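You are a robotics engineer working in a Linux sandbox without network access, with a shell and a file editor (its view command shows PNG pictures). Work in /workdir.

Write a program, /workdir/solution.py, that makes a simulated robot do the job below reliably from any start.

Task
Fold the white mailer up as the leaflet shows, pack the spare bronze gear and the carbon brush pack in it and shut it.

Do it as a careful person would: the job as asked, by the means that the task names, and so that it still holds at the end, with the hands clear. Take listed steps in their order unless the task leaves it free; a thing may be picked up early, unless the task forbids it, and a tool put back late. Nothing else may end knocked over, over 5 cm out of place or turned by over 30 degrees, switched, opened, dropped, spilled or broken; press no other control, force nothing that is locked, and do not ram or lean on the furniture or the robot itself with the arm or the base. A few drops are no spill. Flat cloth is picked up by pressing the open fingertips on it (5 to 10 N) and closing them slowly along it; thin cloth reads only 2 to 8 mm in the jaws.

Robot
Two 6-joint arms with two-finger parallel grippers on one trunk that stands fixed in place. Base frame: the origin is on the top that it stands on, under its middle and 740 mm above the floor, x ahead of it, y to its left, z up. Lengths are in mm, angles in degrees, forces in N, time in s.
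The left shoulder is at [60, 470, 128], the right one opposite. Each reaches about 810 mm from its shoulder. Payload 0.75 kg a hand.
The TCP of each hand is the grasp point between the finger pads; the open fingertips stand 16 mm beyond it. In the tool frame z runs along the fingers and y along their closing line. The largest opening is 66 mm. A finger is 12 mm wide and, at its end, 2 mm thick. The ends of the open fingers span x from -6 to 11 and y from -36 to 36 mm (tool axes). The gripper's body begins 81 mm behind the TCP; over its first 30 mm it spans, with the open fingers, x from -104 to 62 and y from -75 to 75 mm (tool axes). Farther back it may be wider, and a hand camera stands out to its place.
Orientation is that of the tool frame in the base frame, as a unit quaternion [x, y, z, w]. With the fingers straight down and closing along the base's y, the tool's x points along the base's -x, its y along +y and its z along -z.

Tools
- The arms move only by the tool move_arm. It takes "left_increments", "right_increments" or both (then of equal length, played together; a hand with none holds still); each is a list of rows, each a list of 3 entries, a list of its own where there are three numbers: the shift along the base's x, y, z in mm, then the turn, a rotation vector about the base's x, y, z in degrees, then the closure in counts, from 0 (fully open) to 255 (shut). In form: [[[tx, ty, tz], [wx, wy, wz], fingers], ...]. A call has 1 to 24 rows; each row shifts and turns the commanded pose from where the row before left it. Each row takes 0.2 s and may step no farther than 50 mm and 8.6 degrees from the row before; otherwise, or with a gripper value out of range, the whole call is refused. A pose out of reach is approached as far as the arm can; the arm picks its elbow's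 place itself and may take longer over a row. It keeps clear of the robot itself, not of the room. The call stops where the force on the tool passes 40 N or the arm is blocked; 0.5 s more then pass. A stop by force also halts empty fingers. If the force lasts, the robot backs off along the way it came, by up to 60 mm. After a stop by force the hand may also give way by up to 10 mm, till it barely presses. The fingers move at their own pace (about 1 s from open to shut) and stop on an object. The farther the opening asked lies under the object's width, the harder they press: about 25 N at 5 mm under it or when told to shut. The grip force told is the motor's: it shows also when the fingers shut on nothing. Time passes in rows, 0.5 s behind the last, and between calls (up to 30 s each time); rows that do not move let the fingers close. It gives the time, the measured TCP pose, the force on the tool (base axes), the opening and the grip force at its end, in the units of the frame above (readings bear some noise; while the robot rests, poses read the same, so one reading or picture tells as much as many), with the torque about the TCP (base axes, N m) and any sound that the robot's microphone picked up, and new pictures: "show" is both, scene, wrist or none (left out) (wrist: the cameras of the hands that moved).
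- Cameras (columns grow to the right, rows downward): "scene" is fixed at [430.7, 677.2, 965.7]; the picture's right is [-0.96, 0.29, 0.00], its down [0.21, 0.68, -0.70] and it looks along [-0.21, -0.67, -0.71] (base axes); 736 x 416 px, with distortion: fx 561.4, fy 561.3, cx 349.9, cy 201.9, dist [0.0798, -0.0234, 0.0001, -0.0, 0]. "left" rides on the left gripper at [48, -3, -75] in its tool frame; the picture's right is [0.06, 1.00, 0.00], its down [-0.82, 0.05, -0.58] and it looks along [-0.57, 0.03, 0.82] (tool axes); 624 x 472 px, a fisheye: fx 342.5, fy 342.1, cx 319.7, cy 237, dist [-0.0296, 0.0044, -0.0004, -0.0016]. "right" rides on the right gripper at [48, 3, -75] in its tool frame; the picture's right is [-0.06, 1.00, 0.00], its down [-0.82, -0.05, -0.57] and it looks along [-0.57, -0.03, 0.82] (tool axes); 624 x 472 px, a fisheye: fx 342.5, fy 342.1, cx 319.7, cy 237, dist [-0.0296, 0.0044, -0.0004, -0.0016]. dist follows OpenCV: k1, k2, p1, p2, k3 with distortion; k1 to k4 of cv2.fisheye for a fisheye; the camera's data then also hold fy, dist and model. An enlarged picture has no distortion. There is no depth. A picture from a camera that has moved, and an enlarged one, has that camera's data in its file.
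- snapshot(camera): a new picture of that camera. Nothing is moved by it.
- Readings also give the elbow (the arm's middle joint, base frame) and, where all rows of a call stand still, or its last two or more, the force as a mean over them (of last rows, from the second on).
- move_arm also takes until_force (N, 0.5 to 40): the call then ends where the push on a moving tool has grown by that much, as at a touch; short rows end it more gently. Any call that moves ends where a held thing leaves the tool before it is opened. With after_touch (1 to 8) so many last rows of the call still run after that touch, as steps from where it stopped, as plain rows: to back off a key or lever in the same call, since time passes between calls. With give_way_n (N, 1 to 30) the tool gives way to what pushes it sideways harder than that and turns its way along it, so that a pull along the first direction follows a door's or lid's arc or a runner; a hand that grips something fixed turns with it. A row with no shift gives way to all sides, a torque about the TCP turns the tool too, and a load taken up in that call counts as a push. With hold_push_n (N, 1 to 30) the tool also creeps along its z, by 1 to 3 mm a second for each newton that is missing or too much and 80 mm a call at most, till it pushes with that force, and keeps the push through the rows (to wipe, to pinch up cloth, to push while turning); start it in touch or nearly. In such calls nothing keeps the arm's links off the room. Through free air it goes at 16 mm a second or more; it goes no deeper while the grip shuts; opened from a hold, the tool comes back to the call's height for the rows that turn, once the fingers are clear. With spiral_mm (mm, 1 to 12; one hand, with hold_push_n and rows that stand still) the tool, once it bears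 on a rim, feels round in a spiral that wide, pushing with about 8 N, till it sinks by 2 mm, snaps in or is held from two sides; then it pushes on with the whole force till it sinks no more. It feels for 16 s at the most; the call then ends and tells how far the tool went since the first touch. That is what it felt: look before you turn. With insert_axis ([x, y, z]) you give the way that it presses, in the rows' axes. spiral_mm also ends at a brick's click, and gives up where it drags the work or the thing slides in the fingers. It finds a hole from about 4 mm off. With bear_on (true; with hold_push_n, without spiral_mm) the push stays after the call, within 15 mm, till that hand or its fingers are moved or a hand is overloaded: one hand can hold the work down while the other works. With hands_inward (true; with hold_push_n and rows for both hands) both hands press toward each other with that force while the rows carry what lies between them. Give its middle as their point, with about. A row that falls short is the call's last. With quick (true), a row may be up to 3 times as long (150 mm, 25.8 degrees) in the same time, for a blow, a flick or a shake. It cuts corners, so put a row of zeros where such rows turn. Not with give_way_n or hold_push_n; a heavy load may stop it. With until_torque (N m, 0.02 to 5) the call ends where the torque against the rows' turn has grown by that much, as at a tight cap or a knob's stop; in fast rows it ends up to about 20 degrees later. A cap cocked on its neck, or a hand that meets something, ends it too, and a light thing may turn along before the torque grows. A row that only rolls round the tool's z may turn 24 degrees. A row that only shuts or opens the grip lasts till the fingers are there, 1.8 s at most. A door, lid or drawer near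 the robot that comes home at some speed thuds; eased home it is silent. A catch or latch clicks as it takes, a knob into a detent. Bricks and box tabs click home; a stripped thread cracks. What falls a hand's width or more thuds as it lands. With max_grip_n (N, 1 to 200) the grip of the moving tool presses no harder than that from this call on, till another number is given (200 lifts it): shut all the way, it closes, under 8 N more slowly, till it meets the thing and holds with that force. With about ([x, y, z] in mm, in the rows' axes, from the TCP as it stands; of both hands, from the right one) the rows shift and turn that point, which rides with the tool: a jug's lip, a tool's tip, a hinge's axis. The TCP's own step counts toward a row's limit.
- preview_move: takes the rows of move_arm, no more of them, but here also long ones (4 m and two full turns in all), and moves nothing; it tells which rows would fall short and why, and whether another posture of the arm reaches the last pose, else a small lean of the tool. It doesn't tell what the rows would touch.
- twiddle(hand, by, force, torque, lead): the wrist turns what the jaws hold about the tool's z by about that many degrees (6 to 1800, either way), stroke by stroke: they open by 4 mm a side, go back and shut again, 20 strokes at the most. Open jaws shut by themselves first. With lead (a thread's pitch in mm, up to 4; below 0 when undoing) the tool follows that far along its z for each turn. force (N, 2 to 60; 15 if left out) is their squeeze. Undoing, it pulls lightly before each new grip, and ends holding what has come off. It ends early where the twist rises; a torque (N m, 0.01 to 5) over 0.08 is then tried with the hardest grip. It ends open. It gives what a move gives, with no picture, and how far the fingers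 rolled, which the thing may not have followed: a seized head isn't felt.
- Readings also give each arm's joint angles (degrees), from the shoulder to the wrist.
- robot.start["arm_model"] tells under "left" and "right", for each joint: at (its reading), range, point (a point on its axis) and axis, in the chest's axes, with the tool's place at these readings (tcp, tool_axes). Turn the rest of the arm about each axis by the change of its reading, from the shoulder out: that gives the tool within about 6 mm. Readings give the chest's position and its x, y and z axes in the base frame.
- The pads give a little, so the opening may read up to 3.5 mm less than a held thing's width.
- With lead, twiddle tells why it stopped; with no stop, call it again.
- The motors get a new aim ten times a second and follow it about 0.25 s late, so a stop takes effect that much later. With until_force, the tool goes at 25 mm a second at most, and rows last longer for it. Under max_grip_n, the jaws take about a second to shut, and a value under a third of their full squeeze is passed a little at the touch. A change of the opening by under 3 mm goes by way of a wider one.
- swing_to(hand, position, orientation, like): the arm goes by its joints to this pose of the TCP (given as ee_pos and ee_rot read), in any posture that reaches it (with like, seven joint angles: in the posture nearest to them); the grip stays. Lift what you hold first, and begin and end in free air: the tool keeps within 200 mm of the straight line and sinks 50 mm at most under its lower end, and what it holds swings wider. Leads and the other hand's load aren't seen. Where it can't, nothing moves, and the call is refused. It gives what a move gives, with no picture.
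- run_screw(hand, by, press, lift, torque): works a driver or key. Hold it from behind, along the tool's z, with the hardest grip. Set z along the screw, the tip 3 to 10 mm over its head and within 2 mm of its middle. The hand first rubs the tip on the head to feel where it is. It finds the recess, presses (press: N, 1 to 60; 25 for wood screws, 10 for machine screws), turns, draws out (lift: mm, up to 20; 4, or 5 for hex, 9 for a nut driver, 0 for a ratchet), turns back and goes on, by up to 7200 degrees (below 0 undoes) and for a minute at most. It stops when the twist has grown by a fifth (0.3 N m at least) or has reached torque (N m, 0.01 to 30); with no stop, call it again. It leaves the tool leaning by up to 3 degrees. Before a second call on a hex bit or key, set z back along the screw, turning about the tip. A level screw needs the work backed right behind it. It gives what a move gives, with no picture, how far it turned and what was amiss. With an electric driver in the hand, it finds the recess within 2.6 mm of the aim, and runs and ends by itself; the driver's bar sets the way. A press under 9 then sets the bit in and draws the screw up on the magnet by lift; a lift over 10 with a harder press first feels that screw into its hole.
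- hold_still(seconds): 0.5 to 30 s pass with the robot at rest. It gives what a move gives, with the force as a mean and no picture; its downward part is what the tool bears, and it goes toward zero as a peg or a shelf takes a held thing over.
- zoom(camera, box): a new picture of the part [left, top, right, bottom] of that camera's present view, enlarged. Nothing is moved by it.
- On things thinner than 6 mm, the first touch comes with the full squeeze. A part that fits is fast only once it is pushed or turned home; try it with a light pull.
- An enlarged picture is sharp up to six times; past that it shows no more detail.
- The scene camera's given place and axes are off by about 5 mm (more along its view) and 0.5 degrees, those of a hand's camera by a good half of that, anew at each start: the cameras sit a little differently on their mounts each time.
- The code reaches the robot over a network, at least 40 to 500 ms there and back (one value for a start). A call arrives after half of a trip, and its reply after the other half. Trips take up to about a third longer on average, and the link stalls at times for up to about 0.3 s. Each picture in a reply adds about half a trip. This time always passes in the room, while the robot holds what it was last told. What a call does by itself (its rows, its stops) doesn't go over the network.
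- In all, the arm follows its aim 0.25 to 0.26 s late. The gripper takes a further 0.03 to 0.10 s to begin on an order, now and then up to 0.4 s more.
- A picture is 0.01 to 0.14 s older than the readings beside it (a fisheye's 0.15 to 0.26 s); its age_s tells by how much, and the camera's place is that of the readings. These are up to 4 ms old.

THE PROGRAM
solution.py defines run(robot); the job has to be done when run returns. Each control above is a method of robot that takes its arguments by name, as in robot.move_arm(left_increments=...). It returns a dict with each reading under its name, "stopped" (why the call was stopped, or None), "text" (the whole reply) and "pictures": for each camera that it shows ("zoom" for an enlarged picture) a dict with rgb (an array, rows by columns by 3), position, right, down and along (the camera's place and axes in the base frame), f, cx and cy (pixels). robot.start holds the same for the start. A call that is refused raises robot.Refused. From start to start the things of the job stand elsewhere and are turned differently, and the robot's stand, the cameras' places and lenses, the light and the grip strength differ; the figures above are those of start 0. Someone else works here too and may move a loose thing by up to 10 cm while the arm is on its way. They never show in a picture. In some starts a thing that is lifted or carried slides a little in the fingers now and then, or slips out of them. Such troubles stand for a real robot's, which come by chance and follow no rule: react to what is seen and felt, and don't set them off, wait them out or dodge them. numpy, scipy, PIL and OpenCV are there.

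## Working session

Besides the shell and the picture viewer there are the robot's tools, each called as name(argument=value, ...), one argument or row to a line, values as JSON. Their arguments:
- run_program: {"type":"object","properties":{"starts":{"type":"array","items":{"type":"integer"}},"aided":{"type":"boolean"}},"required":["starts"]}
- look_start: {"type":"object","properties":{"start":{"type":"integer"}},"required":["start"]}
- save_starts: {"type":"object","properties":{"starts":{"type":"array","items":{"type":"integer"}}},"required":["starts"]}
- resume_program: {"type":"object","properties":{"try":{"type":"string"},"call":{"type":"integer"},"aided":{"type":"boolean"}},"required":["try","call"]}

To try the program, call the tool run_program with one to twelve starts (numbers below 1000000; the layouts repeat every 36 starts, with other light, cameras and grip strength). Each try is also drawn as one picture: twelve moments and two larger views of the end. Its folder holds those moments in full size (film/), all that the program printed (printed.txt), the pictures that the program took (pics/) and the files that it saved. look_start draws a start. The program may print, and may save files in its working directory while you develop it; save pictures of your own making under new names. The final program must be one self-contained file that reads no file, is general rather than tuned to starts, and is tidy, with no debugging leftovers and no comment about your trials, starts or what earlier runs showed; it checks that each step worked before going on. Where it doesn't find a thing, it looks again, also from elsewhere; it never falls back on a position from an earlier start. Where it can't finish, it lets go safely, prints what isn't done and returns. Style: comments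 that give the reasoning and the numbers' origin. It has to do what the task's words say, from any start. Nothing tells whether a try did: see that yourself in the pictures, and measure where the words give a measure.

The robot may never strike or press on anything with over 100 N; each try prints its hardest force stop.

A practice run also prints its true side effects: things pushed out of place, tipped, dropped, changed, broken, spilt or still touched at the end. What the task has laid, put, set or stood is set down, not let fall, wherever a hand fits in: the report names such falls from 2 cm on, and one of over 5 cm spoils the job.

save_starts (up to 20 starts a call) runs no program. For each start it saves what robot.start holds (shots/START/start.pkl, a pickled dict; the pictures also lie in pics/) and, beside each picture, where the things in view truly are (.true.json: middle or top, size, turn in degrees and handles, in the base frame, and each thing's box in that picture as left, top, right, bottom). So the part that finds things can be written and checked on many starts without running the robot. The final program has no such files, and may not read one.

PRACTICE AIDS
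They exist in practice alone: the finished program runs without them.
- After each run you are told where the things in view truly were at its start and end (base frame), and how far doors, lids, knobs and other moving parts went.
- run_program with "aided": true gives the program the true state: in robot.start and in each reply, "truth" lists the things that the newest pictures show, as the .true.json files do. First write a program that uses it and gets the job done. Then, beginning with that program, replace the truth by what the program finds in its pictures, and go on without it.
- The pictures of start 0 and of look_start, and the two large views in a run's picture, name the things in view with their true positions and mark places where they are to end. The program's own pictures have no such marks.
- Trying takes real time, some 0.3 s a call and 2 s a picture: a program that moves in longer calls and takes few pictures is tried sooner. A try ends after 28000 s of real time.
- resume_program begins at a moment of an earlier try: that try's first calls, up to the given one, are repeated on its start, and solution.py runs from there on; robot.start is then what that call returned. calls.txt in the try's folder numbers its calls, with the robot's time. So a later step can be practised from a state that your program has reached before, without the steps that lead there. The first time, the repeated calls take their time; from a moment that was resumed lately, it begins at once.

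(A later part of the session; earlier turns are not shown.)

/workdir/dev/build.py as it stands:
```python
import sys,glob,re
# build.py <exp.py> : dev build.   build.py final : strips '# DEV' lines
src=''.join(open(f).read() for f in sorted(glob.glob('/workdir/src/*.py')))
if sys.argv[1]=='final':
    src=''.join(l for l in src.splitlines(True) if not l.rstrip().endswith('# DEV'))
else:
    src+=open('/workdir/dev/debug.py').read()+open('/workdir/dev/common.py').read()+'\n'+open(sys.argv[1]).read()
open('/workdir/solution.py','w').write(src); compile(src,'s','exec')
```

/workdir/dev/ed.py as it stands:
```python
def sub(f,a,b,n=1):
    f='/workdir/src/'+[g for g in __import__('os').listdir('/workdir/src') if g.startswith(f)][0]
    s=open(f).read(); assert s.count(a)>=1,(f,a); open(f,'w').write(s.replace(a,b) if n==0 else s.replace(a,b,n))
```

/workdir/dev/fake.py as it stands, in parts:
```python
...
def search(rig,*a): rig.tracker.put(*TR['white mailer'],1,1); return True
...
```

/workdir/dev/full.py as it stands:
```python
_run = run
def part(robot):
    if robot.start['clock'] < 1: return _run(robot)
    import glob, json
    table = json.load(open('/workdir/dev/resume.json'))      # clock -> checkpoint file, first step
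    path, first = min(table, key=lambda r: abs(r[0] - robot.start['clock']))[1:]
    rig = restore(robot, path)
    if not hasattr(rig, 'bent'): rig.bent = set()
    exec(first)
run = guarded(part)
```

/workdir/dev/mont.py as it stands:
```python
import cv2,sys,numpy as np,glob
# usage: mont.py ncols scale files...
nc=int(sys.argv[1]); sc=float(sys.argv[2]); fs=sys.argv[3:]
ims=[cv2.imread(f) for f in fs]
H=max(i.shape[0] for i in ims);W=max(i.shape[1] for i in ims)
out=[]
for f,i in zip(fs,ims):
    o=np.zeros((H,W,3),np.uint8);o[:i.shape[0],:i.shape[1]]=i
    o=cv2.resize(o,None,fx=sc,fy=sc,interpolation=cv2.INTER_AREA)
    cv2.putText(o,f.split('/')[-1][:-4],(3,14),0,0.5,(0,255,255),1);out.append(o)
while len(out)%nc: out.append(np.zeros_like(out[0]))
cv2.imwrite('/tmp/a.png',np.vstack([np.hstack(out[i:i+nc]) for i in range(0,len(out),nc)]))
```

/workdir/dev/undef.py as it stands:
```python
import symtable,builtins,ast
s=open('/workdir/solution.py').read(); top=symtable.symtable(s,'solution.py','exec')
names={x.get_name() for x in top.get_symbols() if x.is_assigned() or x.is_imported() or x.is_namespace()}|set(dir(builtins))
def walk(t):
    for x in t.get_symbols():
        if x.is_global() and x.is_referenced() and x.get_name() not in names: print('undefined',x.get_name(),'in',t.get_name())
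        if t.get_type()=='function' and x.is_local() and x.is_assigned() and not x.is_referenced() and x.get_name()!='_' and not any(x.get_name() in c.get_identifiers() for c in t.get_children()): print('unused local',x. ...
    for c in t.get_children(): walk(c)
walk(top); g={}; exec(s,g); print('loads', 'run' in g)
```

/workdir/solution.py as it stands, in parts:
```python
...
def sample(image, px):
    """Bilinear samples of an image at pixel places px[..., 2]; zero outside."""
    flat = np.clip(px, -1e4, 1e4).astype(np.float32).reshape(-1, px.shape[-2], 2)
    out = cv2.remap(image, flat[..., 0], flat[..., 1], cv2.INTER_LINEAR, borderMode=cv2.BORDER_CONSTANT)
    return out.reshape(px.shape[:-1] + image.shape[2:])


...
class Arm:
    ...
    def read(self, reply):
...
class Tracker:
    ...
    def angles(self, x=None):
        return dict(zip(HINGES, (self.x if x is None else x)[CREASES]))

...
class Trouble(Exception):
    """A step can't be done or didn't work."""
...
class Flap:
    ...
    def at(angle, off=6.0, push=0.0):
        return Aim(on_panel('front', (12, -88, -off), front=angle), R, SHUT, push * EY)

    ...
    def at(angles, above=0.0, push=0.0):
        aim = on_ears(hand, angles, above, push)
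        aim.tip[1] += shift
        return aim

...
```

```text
The mailer is folded, packed and shut.

start 413: the program ran to its end; ended at 762 s after 371 calls; force stops 0; side effects: none; picture: runs/102_start413/film.png
truly, at the start (base frame, mm): white mailer middle [246.0, -22.0, 2.0], turned 78.0 degrees; spare bronze gear middle [45.0, -252.0, 8.0], turned 66.0 degrees; white mailer inside top [242.0, -21.0, 3.0], turned 78.0 degrees; carbon brush pack middle [152.0, -339.0, 9.0], turned -165.0 degrees; white mailer front wall middle [322.0, -38.0, 2.0], turned to 0.0 degrees (shut 90.0, open 0.0); white mailer right front ear middle [342.0, 61.0, 2.0], turned to -0.0 degrees (shut 90.0, open 0.0); white mailer right outer wall middle [269.0, 88.0, 2.0], turned to -0.0 degrees (shut 90.0, open 0.0); white mailer back wall middle [170.0, -6.0, 2.0], turned to -0.0 degrees (shut 90.0, open 0.0); white mailer left front ear middle [300.0, -137.0, 2.0], turned to -0.0 degrees (shut 90.0, open 0.0); white mailer right wall top middle [276.0, 120.0, 2.0], turned to -0.0 degrees (shut 90.0, open 0.0); white mailer left outer wall middle [223.0, -132.0, 2.0], turned to -0.0 degrees (shut 90.0, open 0.0); white mailer right back ear middle [192.0, 93.0, 2.0], turned to 0.0 degrees (shut 90.0, open 0.0); white mailer right inner wall middle [283.0, 151.0, 2.0], turned to -0.0 degrees (shut 90.0, open 0.0); white mailer left back ear middle [150.0, -105.0, 2.0], turned to 0.0 degrees (shut 90.0, open 0.0); white mailer left wall top middle [216.0, -164.0, 2.0], turned to -0.0 degrees (shut 90.0, open 0.0); white mailer lid middle [95.0, 10.0, 2.0], turned to -0.0 degrees (shut 90.0, open 0.0)
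truly, at the end (base frame, mm): white mailer right wall top middle [229.0, 95.0, 59.0], turned to 95.1 degrees (shut 90.0, open 0.0); white mailer left wall top middle [231.0, -66.0, 59.0], turned to 94.1 degrees (shut 90.0, open 0.0); white mailer right front ear middle [259.0, 95.0, 31.0], turned to 89.4 degrees (shut 90.0, open 0.0); white mailer left front ear middle [262.0, -65.0, 31.0], turned to 89.4 degrees (shut 90.0, open 0.0); white mailer right outer wall middle [229.0, 98.0, 31.0], turned to 89.5 degrees (shut 90.0, open 0.0); white mailer left outer wall middle [231.0, -69.0, 31.0], turned to 89.5 degrees (shut 90.0, open 0.0); white mailer right lid wing middle [228.0, 84.0, 36.0], turned to 96.1 degrees (shut 90.0, open 0.0); white mailer right inner wall middle [229.0, 91.0, 31.0], turned to 84.2 degrees (shut 90.0, open 0.0); white mailer left inner wall middle [231.0, -62.0, 31.0], turned to 85.2 degrees (shut 90.0, open 0.0); white mailer left lid wing middle [230.0, -53.0, 37.0], turned to 103.1 degrees (shut 90.0, open 0.0); white mailer lid middle [230.0, 15.0, 57.0], turned to 91.5 degrees (shut 90.0, open 0.0); white mailer front wall middle [282.0, 15.0, 30.0], turned to 85.0 degrees (shut 90.0, open 0.0); white mailer tuck flap middle [277.0, 15.0, 29.0], turned to 87.9 degrees (shut 90.0, open 0.0); white mailer back wall middle [182.0, 14.0, 31.0], turned to 91.3 degrees (shut 90.0, open 0.0)
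truly, parts that move: white mailer front wall turns from 90 (shut) to 0 (open) degrees: 0 at the start, 0 to 144.9 on the way, 85 at the end; white mailer right front ear turns from 90 (shut) to 0 (open) degrees: -0 at the start, -23.6 to 172 on the way, 89.4 at the end; white mailer right outer wall turns from 90 (shut) to 0 (open) degrees: -0 at the start, -0.4 to 90.4 on the way, 89.5 at the end; white mailer back wall turns from 90 (shut) to 0 (open) degrees: -0 at the start, -0 to 144.6 on the way, 91.3 at the end; white mailer left front ear turns from 90 (shut) to 0 (open) degrees: -0 at the start, -20.5 to 172 on the way, 89.4 at the end; white mailer right wall top turns from 90 (shut) to 0 (open) degrees: -0 at the start, -0.5 to 124.1 on the way, 95.1 at the end; white mailer left outer wall turns from 90 (shut) to 0 (open) degrees: -0 at the start, -1.8 to 90.4 on the way, 89.5 at the end; white mailer right back ear turns from 90 (shut) to 0 (open) degrees: 0 at the start, -13.9 to 166.5 on the way, 89.4 at the end
The mailer is folded, packed and shut.

start 414: the program ran to its end; ended at 749 s after 376 calls; force stops 0; side effects: none; picture: runs/102_start414/film.png
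truly, at the start (base frame, mm): white mailer middle [177.0, 11.0, 2.0], turned 75.0 degrees; spare bronze gear middle [119.0, -224.0, 8.0], turned 170.0 degrees; white mailer inside top [173.0, 12.0, 3.0], turned 75.0 degrees; carbon brush pack middle [20.0, -177.0, 9.0], turned -100.0 degrees; white mailer right inner wall middle [223.0, 182.0, 2.0], turned to -0.0 degrees (shut 90.0, open 0.0)
truly, at the end (base frame, mm): white mailer right wall top middle [229.0, 85.0, 59.0], turned to 95.0 degrees (shut 90.0, open 0.0); white mailer left wall top middle [222.0, -75.0, 59.0], turned to 94.7 degrees (shut 90.0, open 0.0); white mailer right front ear middle [259.0, 84.0, 31.0], turned to 89.4 degrees (shut 90.0, open 0.0); white mailer left front ear middle [252.0, -77.0, 31.0], turned to 89.4 degrees (shut 90.0, open 0.0); white mailer right outer wall middle [229.0, 88.0, 31.0], turned to 89.5 degrees (shut 90.0, open 0.0); white mailer right lid wing middle [227.0, 75.0, 36.0], turned to 95.2 degrees (shut 90.0, open 0.0); white mailer left outer wall middle [222.0, -79.0, 31.0], turned to 89.6 degrees (shut 90.0, open 0.0); white mailer right inner wall middle [229.0, 81.0, 31.0], turned to 84.4 degrees (shut 90.0, open 0.0); white mailer left inner wall middle [222.0, -72.0, 31.0], turned to 85.5 degrees (shut 90.0, open 0.0); white mailer left lid wing middle [221.0, -62.0, 37.0], turned to 103.0 degrees (shut 90.0, open 0.0); white mailer lid middle [225.0, 5.0, 57.0], turned to 91.5 degrees (shut 90.0, open 0.0); white mailer front wall middle [277.0, 3.0, 30.0], turned to 85.0 degrees (shut 90.0, open 0.0); white mailer tuck flap middle [272.0, 3.0, 29.0], turned to 87.9 degrees (shut 90.0, open 0.0); white mailer back wall middle [177.0, 7.0, 31.0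], turned to 91.3 degrees (shut 90.0, open 0.0)
truly, parts that move: white mailer right inner wall turns from 90 (shut) to 0 (open) degrees: -0 at the start, -33.1 to 111.7 on the way, 84.4 at the end; white mailer right wall top turns from 90 (shut) to 0 (open) degrees: -0 at the start, -0.4 to 120.2 on the way, 95 at the end; white mailer left inner wall turns from 90 (shut) to 0 (open) degrees: -0 at the start, -39.5 to 110.4 on the way, 85.5 at the end; white mailer left front ear turns from 90 (shut) to 0 (open) degrees: -0 at the start, -22.9 to 172 on the way, 89.4 at the end; white mailer left wall top turns from 90 (shut) to 0 (open) degrees: -0 at the start, -0.3 to 120.6 on the way, 94.7 at the end; white mailer right outer wall turns from 90 (shut) to 0 (open) degrees: -0 at the start, -4.6 to 90.4 on the way, 89.5 at the end; white mailer right back ear turns from 90 (shut) to 0 (open) degrees: 0 at the start, -16.1 to 163.4 on the way, 89.4 at the end; white mailer left outer wall turns from 90 (shut) to 0 (open) degrees: -0 at the start, -0.1 to 90.3 on the way, 89.6 at the end
The mailer is folded, packed and shut.

start 415: the program ran to its end; ended at 791 s after 420 calls; force stops 0; side effects: none; picture: runs/102_start415/film.png
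truly, at the start (base frame, mm): white mailer middle [158.0, 55.0, 2.0], turned 59.0 degrees; spare bronze gear middle [46.0, -159.0, 8.0], turned -162.0 degrees; white mailer inside top [154.0, 57.0, 3.0], turned 59.0 degrees; carbon brush pack middle [144.0, -238.0, 9.0], turned -65.0 degrees; white mailer front wall middle [224.0, 14.0, 2.0], turned to 0.0 degrees (shut 90.0, open 0.0); white mailer right front ear middle [276.0, 101.0, 2.0], turned to -0.0 degrees (shut 90.0, open 0.0); white mailer left front ear middle [170.0, -72.0, 2.0], turned to -0.0 degrees (shut 90.0, open 0.0); white mailer right outer wall middle [216.0, 151.0, 2.0], turned to -0.0 degrees (shut 90.0, open 0.0); white mailer right wall top middle [233.0, 178.0, 2.0], turned to -0.0 degrees (shut 90.0, open 0.0); white mailer left outer wall middle [99.0, -41.0, 2.0], turned to -0.0 degrees (shut 90.0, open 0.0); white mailer right inner wall middle [250.0, 205.0, 2.0], turned to -0.0 degrees (shut 90.0, open 0.0); white mailer back wall middle [91.0, 95.0, 2.0], turned to -0.0 degrees (shut 90.0, open 0.0); white mailer left wall top middle [82.0, -69.0, 2.0], turned to -0.0 degrees (shut 90.0, open 0.0); white mailer right back ear middle [145.0, 181.0, 2.0], turned to 0.0 degrees (shut 90.0, open 0.0); white mailer left inner wall middle [66.0, -96.0, 2.0], turned to -0.0 degrees (shut 90.0, open 0.0); white mailer left back ear middle [40.0, 8.0, 2.0], turned to 0.0 degrees (shut 90.0, open 0.0)
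truly, at the end (base frame, mm): white mailer middle [222.0, 8.0, 1.0], turned 92.0 degrees; spare bronze gear middle [223.0, 39.0, 11.0], turned 131.0 degrees; white mailer inside top [218.0, 8.0, 3.0], turned 92.0 degrees; carbon brush pack middle [225.0, -22.0, 11.0], turned -179.0 degrees; white mailer left lid wing middle [178.0, -85.0, 107.0], turned to 22.1 degrees (shut 90.0, open 0.0); white mailer right lid wing middle [164.0, 99.0, 107.0], turned to 0.0 degrees (shut 90.0, open 0.0); white mailer left wall top middle [225.0, -72.0, 59.0], turned to 94.9 degrees (shut 90.0, open 0.0); white mailer right wall top middle [219.0, 88.0, 59.0], turned to 94.6 degrees (shut 90.0, open 0.0); white mailer left outer wall middle [225.0, -75.0, 31.0], turned to 89.5 degrees (shut 90.0, open 0.0); white mailer left front ear middle [255.0, -71.0, 31.0], turned to 89.4 degrees (shut 90.0, open 0.0); white mailer right outer wall middle [219.0, 92.0, 31.0], turned to 89.5 degrees (shut 90.0, open 0.0); white mailer left inner wall middle [224.0, -68.0, 31.0], turned to 84.3 degrees (shut 90.0, open 0.0); white mailer right inner wall middle [219.0, 84.0, 31.0], turned to 84.7 degrees (shut 90.0, open 0.0); white mailer left back ear middle [196.0, -73.0, 30.0], turned to 89.4 degrees (shut 90.0, open 0.0); white mailer right back ear middle [190.0, 87.0, 30.0], turned to 89.4 degrees (shut 90.0, open 0.0); white mailer tuck flap middle [187.0, 7.0, 166.0], turned to 64.8 degrees (shut 90.0, open 0.0)
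truly, parts that move: white mailer front wall turns from 90 (shut) to 0 (open) degrees: 0 at the start, -0.1 to 144.5 on the way, 84.9 at the end; white mailer right front ear turns from 90 (shut) to 0 (open) degrees: -0 at the start, -19.8 to 172 on the way, 89.4 at the end; white mailer left front ear turns from 90 (shut) to 0 (open) degrees: -0 at the start, -19.8 to 172 on the way, 89.4 at the end; white mailer right outer wall turns from 90 (shut) to 0 (open) degrees: -0 at the start, -0.8 to 90 on the way, 89.5 at the end; white mailer right wall top turns from 90 (shut) to 0 (open) degrees: -0 at the start, -0.6 to 108.7 on the way, 94.6 at the end; white mailer left outer wall turns from 90 (shut) to 0 (open) degrees: -0 at the start, -0.1 to 90.4 on the way, 89.5 at the end; white mailer right inner wall turns from 90 (shut) to 0 (open) degrees: -0 at the start, -22.3 to 98.8 on the way, 84.7 at the end; white mailer back wall turns from 90 (shut) to 0 (open) degrees: -0 at the start, -0 to 145.6 on the way, 87.3 at the end
the wings: a wing is not between the fingers
the wings: a wing is not between the fingers
the wings: a wing is not between the fingers
Stopped: the wings has not worked. Not done: shut the lid
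```

```bash
cd /workdir; sed -n 1,75p src/80_lid.py; grep -n "cannot take" -B62 -A60 src/65_items.py | cut -d- -f2- | cut -c1-175; P=runs/102_start415/pics; python3 dev/mont.py 4 0.52 $(ls $P/*.png | tail -12); tail -62 runs/102_start415/calls.txt | awk '{printf "%s:%s%s ", $1,$2,substr($4,1,1)}'
```

```text
# ---------------------------------------------------------------- the lid
def at_lid(hand, angles, opening=0.0, out=0.0, push=0.0):
    """A hand astride the standing lid, from the side; it can hold the box down through it."""
    R = leaning(hand, 62, 0, 180)
    return Aim(on_panel('lid', (SIDE[hand] * 46, 160, CARD / 2), **angles) - out * R[:, 2], R, closure(opening), -push * EZ)


def fold_wing(rig, hand, angles):
    """Sweep a wing round with the front finger until it lies against the lid, with the other finger behind that.

    Pinched flat like this, it springs back to about square, and then finds its way into the box by itself.
    """
    s, wing, R = SIDE[hand], 'wing' + SIGN[hand], leaning(hand, 62, 0, 180)
    behind = on_panel('lid', (60 * s, 160, -1), **angles)[1]

    def at(angle, off=1.0, out=40.0, slack=13.0):           # slack: the two arms may disagree by some 8 mm
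        point = on_panel(wing, (s * (71.6 + out), 160, -off), **{**angles, wing: angle})
        return by_finger(point, R, np.clip(behind + slack - point[1], 25 if angle < 90 else 0, 66), -EY)

    start = at(min(angles[wing], 0), 16)
    rig.move(**{hand: [Aim(start.tip + (45 * s, -25, 10), R, start.grip), Aim(start.tip + 30 * s * EX, R), start]})
    rig.move(step=10, touch=HANDS, **{hand: [at(a, out=44) for a in range(15, 91, 15)] + [at(a) for a in (105, 120)]
                                      + [at(135, 1, 36, 9), at(150, 1, 33, 4), at(165, 1, 30, 0)]})
    if rig.grip(hand, SHUT) < 4.3:          # two layers of card read about 6 mm, one about 2
        raise Trouble('a wing is not between the fingers')
    rig.bent.add(wing)
    rig.tracker.expect(5, **{wing: 98})


def at_flap(angles, flap, opening=0.0, out=0.0):
    """The right hand, level, at the side edge of the tuck flap."""
    R, t = panel_poses({**angles, 'flap': flap})['flap']
    return Aim(R @ (-56 - out, 226, CARD / 2) + t, np.column_stack([R[:, 1], np.cross(EX, R[:, 1]), EX]), closure(opening))


def fold_flap(rig, angles):
    """Turn the tuck flap well past square. It keeps about half of that, and its spring later holds the lid shut."""
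    now = angles['flap'] if angles['flap'] > 15 else 0
    first = at_flap(angles, now, 40, 40)
    rig.move(right=[Aim(first.tip + (-40, -20, 10), leaning('right', 55, -15, 130), first.grip), first])
    rig.move(step=15, right=at_flap(angles, now, 40))
    if rig.grip('right', SHUT) < 0.9:
        raise Trouble('the tuck flap is not between the fingers')
    rig.move(step=12, touch=HANDS, right=[at_flap(angles, a) for a in range(20, 141, 20) if a > now])
    rig.bent.add('flap')
    rig.tracker.expect(4, flap=65)
    rig.move(step=20, touch=HANDS, right=[at_flap(angles, a) for a in (110, 85, 68)] + [at_flap(angles, 68, 25), at_flap(angles, 68, 30, 45)])
    rig.move(right=Aim((-165, 15, 150), leaning('right', 70, 0, 180)))


def fold_wings(rig):
    """One hand backs the lid while the other folds its wing; the lid would tilt before a wing bends."""
    fetch_box(rig)
    angles = rig.tracker.angles()
    rig.move(left=[Aim((150, 10, 140), leaning('left', 55, -15, 130), closure(40)), at_lid('left', angles, 40, 95), at_lid('left', angles, 40, 70)])
    rig.move(step=15, left=at_lid('left', angles, 40))
    rig.grip('left', SHUT)
    rig.move(step=5, left=at_lid('left', angles, push=9))
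    if 'flap' not in rig.bent:
        fold_flap(rig, angles)
    else:
        rig.move(right=Aim((-165, 15, 150), leaning('right', 70, 0, 180)))
    checkpoint(rig, 'f')  # DEV
    fold_wing(rig, 'right', angles)
    rig.move(step=15, touch=HANDS, left=[at_lid('left', angles), at_lid('left', angles, 25), at_lid('left', angles, 30, 95)],
             right=Aim(rig.local('right')[0], leaning('right', 62, 0, 180), SHUT, -9 * EZ))
    checkpoint(rig, 'v')  # DEV
    fold_wing(rig, 'left', angles)
    rig.ease('right')
    paths = {}
    for hand in HANDS:
        rear = at_lid(hand, angles).tip + 5 * EY
        paths[hand] = [by_finger(rear + SIDE[hand] * out * EX, leaning(hand, 62, 0, 180), opening, EY)
    """How far the open right hand stays from the mast, the leaflet, its own arm's foot, the mailer and the other part."""
    p = tip + HAND_POINTS @ R.T
    card = mailer_points(rig.tracker)
    gaps = [np.hypot(p[:, 0], p[:, 1]) - np.where(p[:, 2] < 70, 50, 30),
            np.maximum(p[:, 0] + 45 + .4 * p[:, 2], np.abs(p[:, 1]) - 260),
            np.linalg.norm((p - rig.arms['right'].points[0])[:, :2], axis=1) - 75,
            np.linalg.norm(p[:, None] - card[card[:, 2] > 10], axis=2).ravel()]
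    gaps += [np.linalg.norm(p - flat(place, 8), axis=1) - 28 for name, place in rig.places.items() if name != part.name]
    return np.concatenate(gaps).min()


def heading(rig, aim):
    """The way the right hand's camera points, counted from the way to its shoulder; the wrist can't pass 175."""
    to_shoulder = rig.arms['right'].points[0] - aim.tip
    return np.angle((aim.R[:2, 0] @ [1, 1j]) / (to_shoulder[:2] @ [1, 1j]))


def route(rig, aim):
    """The upright right hand's way to an aim of the base frame, turning the way round that its wrist allows."""
    now, middle = rig.goal['right'], rig.goal['right'].toward(aim, .5)
    middle.R = turn(EZ, (heading(rig, now) + heading(rig, aim)) / 2 - heading(rig, middle)) @ middle.R
    return [middle, aim]


def travel(rig, aim, step=30.0):
    rig.move(step, frame=BASE, right=route(rig, aim))


def best_grip(rig, part, tip, ways, height):
    """Of these closing directions, the tool axes with the most room and the least twist of the wrist.

    The hand comes at this height. Near its own shoulder the robot refuses some of them, or all (None); it is
    asked about a place 8 mm deeper, as the commands lead the joints' friction by some millimetres.
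    """
    def twist(R):
        return abs(np.degrees(heading(rig, Aim(tip, R))))

    grips = sorted((gripping(compass(way)) for way in ways), key=lambda R: twist(R) / 30 - min(room(rig, part, tip, R), 25))
    return next((R for R in grips if twist(R) < 158 and rig.allows('right', route(rig, Aim(flat(tip, height), R)) + [Aim(tip - 8 * EZ, R)])), None)


def seek(rig, part):
    """Look for a part from above, from more than one place: the fingers hide some of each view."""
    rig.places.pop(part.name, None)
    lift(rig, 235, 'right')
    for x, y in ((220, 265), (130, 220), (290, 330), (290, 120)):
        travel(rig, overlooking('right', x, y))
        note_parts(rig, rig.picture('right'), 'right')
        if part.name in rig.places:
            return
    note_parts(rig, rig.picture('scene'), 'scene', faint=True)
    if part.name not in rig.places:
        raise Trouble(f'the {part.name} is not to be seen')


def draw_out(rig, part, place):
    """Slide a part away from the right arm's foot. The hand gets nearer to that if its wrist leans away from it."""
    out = unit(flat(place) - flat(rig.arms['right'].points[0]))
    R = pointing(sind(32) * out + cosd(32) * EZ, -out)
    over, near, down = pressing(flat(place) + 5 * out, R, 3, height=part.height)
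    way_in = route(rig, Aim(flat(place, 75) + 60 * out, R, SHUT)) + [over]
    if not rig.allows('right', way_in + [down]):
87:        raise Trouble(f'the {part.name} lies where the hand cannot take it')
    rig.move(frame=BASE, right=way_in)
    rig.move(frame=BASE, step=5, right=[near, down])
    rig.move(frame=BASE, step=8, right=Aim(down.tip + 70 * out, R, force=down.force + out))
    lift(rig, 75, 'right')
    rig.places[part.name] = place + 70 * out


def pick(rig, part):
    """Take a part up. It is looked at again from just above, as someone may have moved it meanwhile."""
    for _ in range(8):
        if part.name not in rig.places:
            seek(rig, part)
        place = rig.places.pop(part.name)
        tip, yaw, width = flat(place, GRIP_HEIGHT), np.degrees(place[2]), part.width
        R = best_grip(rig, part, tip, (yaw + 90, yaw - 90) if part is PACK else range(0, 360, 20), 75)
        if part is PACK and (R is None or room(rig, part, tip, R) < 8):       # by its ends, if that leaves more room
            other = best_grip(rig, part, tip, (yaw, yaw + 180), 75)
            if other is not None and (R is None or room(rig, part, tip, R) < room(rig, part, tip, other)):
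                R, width = other, 51
        if R is None:
            draw_out(rig, part, place)
            continue
        travel(rig, Aim(flat(place, 75), R, OPEN))
        note_parts(rig, rig.picture('right'), 'right')
        seen = rig.places.get(part.name)
        if seen is None or np.linalg.norm((seen - place)[:2]) > 15 or abs(np.sin(seen[2] - place[2])) > .3:
            continue
        R = turn(EZ, np.arctan(np.tan(seen[2] - place[2]))) @ R
        rig.move(frame=BASE, right=Aim(flat(seen, 32), R))
        del rig.places[part.name]
        rig.move(frame=BASE, step=8, right=Aim(flat(seen, GRIP_HEIGHT), R))
        if abs(rig.grip('right', SHUT) - width) < 6:
            rig.carrying = width
            rig.move(frame=BASE, step=12, right=Aim(flat(seen, CARRY_HEIGHT), R))
            return
        rig.grip('right', OPEN)
        lift(rig, 75, 'right')
    raise Trouble(f'the {part.name} could not be picked up')


def holds(rig):
    return abs(rig.arms['right'].width - rig.carrying) < 8


def set_down(rig, part, height, opening):
    """Lower what the right hand carries until it stands on something at this height, and let go."""
    if not holds(rig):
        raise Trouble(f'the {part.name} has slipped out of the fingers')
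    goal = rig.goal['right']
    rig.move(frame=BASE, step=15, right=Aim(flat(goal.tip, height + GRIP_HEIGHT + 10), goal.R))
    rig.move(frame=BASE, step=4, touch=HANDS, right=Aim(flat(goal.tip, height + GRIP_HEIGHT - 1), goal.R))
    rig.carrying = False
    rig.grip('right', closure(opening))


def park(rig, part, in_the_way=lambda place: False):
    """Set a carried part down on a free spot beside the work."""
    for spot in np.array(PARKING, float):
        if in_the_way(spot) or any(np.linalg.norm(other[:2] - spot) < 80 for other in rig.places.values()):
            continue
359:655.8m 360:656.9m 361:657.8m 362:658.6m 363:660.9m 364:666.0m 365:667.4m 366:669.7m 367:674.8m 368:676.3m 369:677.7m 370:679.1h 371:679.3s 372:679.5s 373:688.7m 374:690.6m 375:692.0m 376:693.3m 377:698.2m 378:699.8m 379:703.9m 380:705.2m 381:706.0m 382:706.9m 383:709.1m 384:714.2m 385:715.7m 386:718.0m 387:723.0m 388:724.5m 389:726.0m 390:727.3h 391:727.5s 392:727.7s 393:737.1m 394:739.0m 395:740.2m 396:741.5m 397:746.4m 398:748.0m 399:752.1m 400:753.1m 401:754.1m 402:755.0m 403:757.2m 404:762.3m 405:763.9m 406:766.2m 407:771.3m 408:772.7m 409:774.2m 410:775.5h 411:775.7s 412:776.0s 413:780.8m 414:781.6m 415:783.9m 416:785.6m 417:786.5m 418:788.8m 419:790.5m 420:791.4m 
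```

View /tmp/a.png

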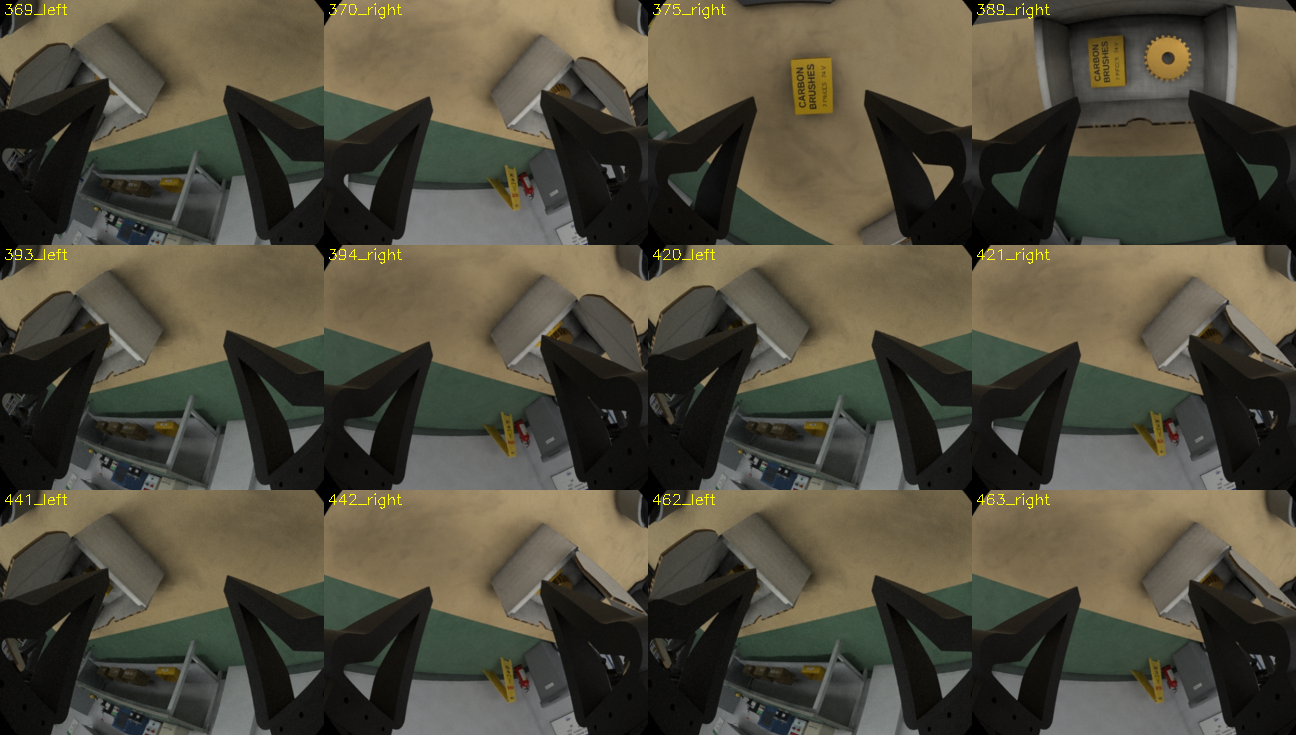

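```bash
cd /workdir; grep -n "self.bent" src/*.py; python3 - <<'E'
exec(open('/workdir/dev/ed.py').read())
sub('80', """    start = at(min(angles[wing], 0), 16)
""", """    arc = 35 if wing in rig.missed else 44      # the wing is 48 mm wide; after a miss, stay well inside its edge
    start = at(min(angles[wing], 0), 16)
""")
sub('80', """[at(a, out=44) for a in range(15, 91, 15)] + [at(a) for a in (105, 120)]
                                      + [at(135""", """[at(a, out=arc) for a in range(15, 91, 15)] + [at(a, out=min(arc, 40)) for a in (105, 120)]
                                      + [at(135""")
sub('80', """        raise Trouble('a wing is not between the fingers')""", """        rig.missed.add(wing)
        raise Trouble('a wing is not between the fingers')""")
import re
p='/workdir/src/50_rig.py'; s=open(p).read()
m=re.search(r'^( +)self\.bent\b.*\n', s, re.M)
line=m.group(0); col=line.index('#') if '#' in line else 0
new=m.group(1)+'self.missed = set()'
s=s.replace(line, line+new.ljust(max(col,len(new)+2))+'# wings that the fingers have failed to catch\n')
open(p,'w').write(s)
E
python3 dev/build.py dev/full.py; Q=1 timeout 60 python3 dev/fake.py 13 2>&1 | tail -3; python3 dev/build.py final; python3 dev/undef.py | grep -v "unused local"; diff solution.py bak/final_102.py; cp solution.py bak/final_103.py; cp -r src bak/src_103; python3 -c "
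import random; print(random.sample(range(1000,1000000),12))"
```

```text
src/50_rig.py:36:        self.bent = set()                   # those of the lid's creases that have been bent
time 619
NOTE brace [87. 85. 85. 85.] true 80 80 80 80 shift 0.5 lag 0.0
NOTE done
loads True
751d750
<         self.missed = set()                 # wings that the fingers have failed to catch
1781d1779
<     arc = 35 if wing in rig.missed else 44      # the wing is 48 mm wide; after a miss, stay well inside its edge
1784c1782
<     rig.move(step=10, touch=HANDS, **{hand: [at(a, out=arc) for a in range(15, 91, 15)] + [at(a, out=min(arc, 40)) for a in (105, 120)]
---
>     rig.move(step=10, touch=HANDS, **{hand: [at(a, out=44) for a in range(15, 91, 15)] + [at(a) for a in (105, 120)]
1787d1784
<         rig.missed.add(wing)
[148771, 357537, 280111, 994609, 334033, 67792, 104455, 215388, 902357, 222855, 387404, 577575]
```

run_program(
  starts=[148771,357537,280111,994609,334033,67792,104455,215388,902357,222855,387404,577575],
)

```text
start 148771: the program ran to its end; ended at 747 s after 416 calls; force stops 0; side effects: none; picture: runs/103_start148771/film.png
truly, at the start (base frame, mm): white mailer middle [158.0, 55.0, 2.0], turned 58.0 degrees; spare bronze gear middle [46.0, -159.0, 8.0], turned -162.0 degrees; white mailer inside top [154.0, 57.0, 3.0], turned 58.0 degrees; carbon brush pack middle [144.0, -238.0, 9.0], turned -65.0 degrees; white mailer front wall middle [224.0, 14.0, 2.0], turned to 0.0 degrees (shut 90.0, open 0.0); white mailer right front ear middle [276.0, 101.0, 2.0], turned to -0.0 degrees (shut 90.0, open 0.0); white mailer left front ear middle [170.0, -72.0, 2.0], turned to -0.0 degrees (shut 90.0, open 0.0); white mailer right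 outer wall middle [216.0, 150.0, 2.0], turned to -0.0 degrees (shut 90.0, open 0.0); white mailer right wall top middle [233.0, 178.0, 2.0], turned to -0.0 degrees (shut 90.0, open 0.0); white mailer left outer wall middle [99.0, -41.0, 2.0], turned to -0.0 degrees (shut 90.0, open 0.0); white mailer right inner wall middle [250.0, 205.0, 2.0], turned to -0.0 degrees (shut 90.0, open 0.0); white mailer back wall middle [91.0, 95.0, 2.0], turned to -0.0 degrees (shut 90.0, open 0.0); white mailer left wall top middle [82.0, -69.0, 2.0], turned to -0.0 degrees (shut 90.0, open 0.0); white mailer right back ear middle [145.0, 181.0, 2.0], turned to 0.0 degrees (shut 90.0, open 0.0); white mailer left inner wall middle [66.0, -96.0, 2.0], turned to -0.0 degrees (shut 90.0, open 0.0); white mailer left back ear middle [40.0, 8.0, 2.0], turned to 0.0 degrees (shut 90.0, open 0.0)
truly, at the end (base frame, mm): white mailer right wall top middle [224.0, 90.0, 59.0], turned to 95.0 degrees (shut 90.0, open 0.0); white mailer left wall top middle [214.0, -71.0, 59.0], turned to 95.0 degrees (shut 90.0, open 0.0); white mailer right front ear middle [254.0, 88.0, 31.0], turned to 89.4 degrees (shut 90.0, open 0.0); white mailer left front ear middle [244.0, -72.0, 31.0], turned to 89.4 degrees (shut 90.0, open 0.0); white mailer right outer wall middle [224.0, 93.0, 31.0], turned to 89.5 degrees (shut 90.0, open 0.0); white mailer right lid wing middle [220.0, 80.0, 36.0], turned to 93.3 degrees (shut 90.0, open 0.0); white mailer right inner wall middle [224.0, 86.0, 31.0], turned to 84.3 degrees (shut 90.0, open 0.0); white mailer left outer wall middle [214.0, -74.0, 31.0], turned to 89.5 degrees (shut 90.0, open 0.0); white mailer left inner wall middle [215.0, -67.0, 31.0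], turned to 85.1 degrees (shut 90.0, open 0.0); white mailer left lid wing middle [211.0, -57.0, 37.0], turned to 103.2 degrees (shut 90.0, open 0.0); white mailer lid middle [217.0, 10.0, 57.0], turned to 93.9 degrees (shut 90.0, open 0.0); white mailer front wall middle [271.0, 6.0, 30.0], turned to 85.0 degrees (shut 90.0, open 0.0); white mailer tuck flap middle [264.0, 7.0, 29.0], turned to 85.3 degrees (shut 90.0, open 0.0); white mailer back wall middle [170.0, 12.0, 31.0], turned to 89.0 degrees (shut 90.0, open 0.0)
truly, parts that move: white mailer front wall turns from 90 (shut) to 0 (open) degrees: 0 at the start, -0.1 to 145 on the way, 85 at the end; white mailer right front ear turns from 90 (shut) to 0 (open) degrees: -0 at the start, -22.1 to 172 on the way, 89.4 at the end; white mailer left front ear turns from 90 (shut) to 0 (open) degrees: -0 at the start, -20.5 to 172 on the way, 89.4 at the end; white mailer right outer wall turns from 90 (shut) to 0 (open) degrees: -0 at the start, -0.6 to 90.4 on the way, 89.5 at the end; white mailer right wall top turns from 90 (shut) to 0 (open) degrees: -0 at the start, -0.5 to 117 on the way, 95 at the end; white mailer left outer wall turns from 90 (shut) to 0 (open) degrees: -0 at the start, -0.1 to 90.4 on the way, 89.5 at the end; white mailer right inner wall turns from 90 (shut) to 0 (open) degrees: -0 at the start, -40.5 to 107.7 on the way, 84.3 at the end; white mailer back wall turns from 90 (shut) to 0 (open) degrees: -0 at the start, -0 to 145.3 on the way, 89 at the end
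the wings: a wing is not between the fingers
The mailer is folded, packed and shut.

start 357537: the program ran to its end; ended at 645 s after 352 calls; force stops 0; side effects: none; picture: runs/103_start357537/film.png
truly, at the start (base frame, mm): white mailer middle [189.0, -2.0, 2.0], turned 111.0 degrees; spare bronze gear middle [-1.0, -263.0, 8.0], turned 57.0 degrees; white mailer inside top [185.0, -3.0, 3.0], turned 111.0 degrees; carbon brush pack middle [235.0, -359.0, 9.0], turned 130.0 degrees; white mailer front wall middle [261.0, 26.0, 2.0], turned to 0.0 degrees (shut 90.0, open 0.0); white mailer left front ear middle [296.0, -69.0, 2.0], turned to -0.0 degrees (shut 90.0, open 0.0); white mailer left outer wall middle [229.0, -107.0, 2.0], turned to -0.0 degrees (shut 90.0, open 0.0); white mailer left wall top middle [241.0, -137.0, 2.0], turned to -0.0 degrees (shut 90.0, open 0.0); white mailer right front ear middle [223.0, 120.0, 2.0], turned to -0.0 degrees (shut 90.0, open 0.0); white mailer left inner wall middle [252.0, -166.0, 2.0], turned to -0.0 degrees (shut 90.0, open 0.0); white mailer back wall middle [116.0, -30.0, 2.0], turned to -0.0 degrees (shut 90.0, open 0.0); white mailer left back ear middle [154.0, -124.0, 2.0], turned to 0.0 degrees (shut 90.0, open 0.0); white mailer right outer wall middle [148.0, 103.0, 2.0], turned to -0.0 degrees (shut 90.0, open 0.0); white mailer right wall top middle [136.0, 133.0, 2.0], turned to -0.0 degrees (shut 90.0, open 0.0); white mailer right back ear middle [81.0, 65.0, 2.0], turned to 0.0 degrees (shut 90.0, open 0.0); white mailer right inner wall middle [125.0, 163.0, 2.0], turned to -0.0 degrees (shut 90.0, open 0.0)
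truly, at the end (base frame, mm): white mailer right wall top middle [224.0, 92.0, 59.0], turned to 94.9 degrees (shut 90.0, open 0.0); white mailer left wall top middle [214.0, -68.0, 59.0], turned to 94.3 degrees (shut 90.0, open 0.0); white mailer right front ear middle [254.0, 90.0, 31.0], turned to 89.4 degrees (shut 90.0, open 0.0); white mailer left front ear middle [244.0, -70.0, 31.0], turned to 89.4 degrees (shut 90.0, open 0.0); white mailer right outer wall middle [225.0, 96.0, 31.0], turned to 89.5 degrees (shut 90.0, open 0.0); white mailer right lid wing middle [222.0, 83.0, 36.0], turned to 93.0 degrees (shut 90.0, open 0.0); white mailer right inner wall middle [224.0, 88.0, 31.0], turned to 84.3 degrees (shut 90.0, open 0.0); white mailer left outer wall middle [214.0, -71.0, 31.0], turned to 89.5 degrees (shut 90.0, open 0.0); white mailer left inner wall middle [214.0, -64.0, 31.0], turned to 85.0 degrees (shut 90.0, open 0.0); white mailer left lid wing middle [213.0, -55.0, 37.0], turned to 102.9 degrees (shut 90.0, open 0.0); white mailer lid middle [219.0, 12.0, 57.0], turned to 91.5 degrees (shut 90.0, open 0.0); white mailer front wall middle [270.0, 9.0, 30.0], turned to 84.9 degrees (shut 90.0, open 0.0); white mailer tuck flap middle [265.0, 9.0, 29.0], turned to 87.9 degrees (shut 90.0, open 0.0); white mailer back wall middle [171.0, 15.0, 31.0], turned to 91.3 degrees (shut 90.0, open 0.0)
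truly, parts that move: white mailer front wall turns from 90 (shut) to 0 (open) degrees: 0 at the start, 0 to 145.5 on the way, 84.9 at the end; white mailer left front ear turns from 90 (shut) to 0 (open) degrees: -0 at the start, -21.4 to 172 on the way, 89.4 at the end; white mailer left outer wall turns from 90 (shut) to 0 (open) degrees: -0 at the start, -0.1 to 90.4 on the way, 89.5 at the end; white mailer left wall top turns from 90 (shut) to 0 (open) degrees: -0 at the start, -0.2 to 116.4 on the way, 94.3 at the end; white mailer right front ear turns from 90 (shut) to 0 (open) degrees: -0 at the start, -21.6 to 172 on the way, 89.4 at the end; white mailer left inner wall turns from 90 (shut) to 0 (open) degrees: -0 at the start, -33.9 to 109.5 on the way, 85 at the end; white mailer back wall turns from 90 (shut) to 0 (open) degrees: -0 at the start, -0 to 145.2 on the way, 91.3 at the end; white mailer left back ear turns from 90 (shut) to 0 (open) degrees: 0 at the start, -15.3 to 165.9 on the way, 89.4 at the end
The mailer is folded, packed and shut.

start 280111: the program ran to its end; ended at 848 s after 387 calls; force stops 0; side effects: none; picture: runs/103_start280111/film.png
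truly, at the start (base frame, mm): white mailer middle [177.0, 54.0, 2.0], turned 61.0 degrees; spare bronze gear middle [-7.0, -264.0, 8.0], turned -106.0 degrees; white mailer inside top [174.0, 56.0, 3.0], turned 61.0 degrees; carbon brush pack middle [280.0, -250.0, 9.0], turned -118.0 degrees; white mailer front wall middle [245.0, 16.0, 2.0], turned to 0.0 degrees (shut 90.0, open 0.0); white mailer right front ear middle [293.0, 105.0, 2.0], turned to -0.0 degrees (shut 90.0, open 0.0); white mailer left front ear middle [195.0, -72.0, 2.0], turned to -0.0 degrees (shut 90.0, open 0.0); white mailer right outer wall middle [232.0, 152.0, 2.0], turned to -0.0 degrees (shut 90.0, open 0.0); white mailer left outer wall middle [123.0, -44.0, 2.0], turned to -0.0 degrees (shut 90.0, open 0.0); white mailer right wall top middle [248.0, 181.0, 2.0], turned to -0.0 degrees (shut 90.0, open 0.0); white mailer back wall middle [109.0, 92.0, 2.0], turned to -0.0 degrees (shut 90.0, open 0.0); white mailer left wall top middle [107.0, -72.0, 2.0], turned to -0.0 degrees (shut 90.0, open 0.0); white mailer right inner wall middle [263.0, 208.0, 2.0], turned to -0.0 degrees (shut 90.0, open 0.0); white mailer right back ear middle [160.0, 180.0, 2.0], turned to 0.0 degrees (shut 90.0, open 0.0); white mailer left inner wall middle [92.0, -100.0, 2.0], turned to -0.0 degrees (shut 90.0, open 0.0); white mailer left back ear middle [61.0, 3.0, 2.0], turned to 0.0 degrees (shut 90.0, open 0.0)
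truly, at the end (base frame, mm): white mailer right wall top middle [231.0, 90.0, 59.0], turned to 94.7 degrees (shut 90.0, open 0.0); white mailer left wall top middle [229.0, -71.0, 59.0], turned to 94.9 degrees (shut 90.0, open 0.0); white mailer right front ear middle [261.0, 89.0, 31.0], turned to 89.4 degrees (shut 90.0, open 0.0); white mailer left front ear middle [259.0, -71.0, 31.0], turned to 89.4 degrees (shut 90.0, open 0.0); white mailer right outer wall middle [231.0, 93.0, 31.0], turned to 89.5 degrees (shut 90.0, open 0.0); white mailer right lid wing middle [229.0, 79.0, 36.0], turned to 96.8 degrees (shut 90.0, open 0.0); white mailer left outer wall middle [229.0, -74.0, 31.0], turned to 89.6 degrees (shut 90.0, open 0.0); white mailer right inner wall middle [231.0, 86.0, 31.0], turned to 84.6 degrees (shut 90.0, open 0.0); white mailer left inner wall middle [229.0, -68.0, 31.0], turned to 85.4 degrees (shut 90.0, open 0.0); white mailer left lid wing middle [228.0, -58.0, 37.0], turned to 103.2 degrees (shut 90.0, open 0.0); white mailer lid middle [229.0, 9.0, 57.0], turned to 91.5 degrees (shut 90.0, open 0.0); white mailer front wall middle [281.0, 9.0, 30.0], turned to 84.9 degrees (shut 90.0, open 0.0); white mailer tuck flap middle [276.0, 9.0, 29.0], turned to 87.9 degrees (shut 90.0, open 0.0); white mailer back wall middle [181.0, 10.0, 31.0], turned to 91.3 degrees (shut 90.0, open 0.0)
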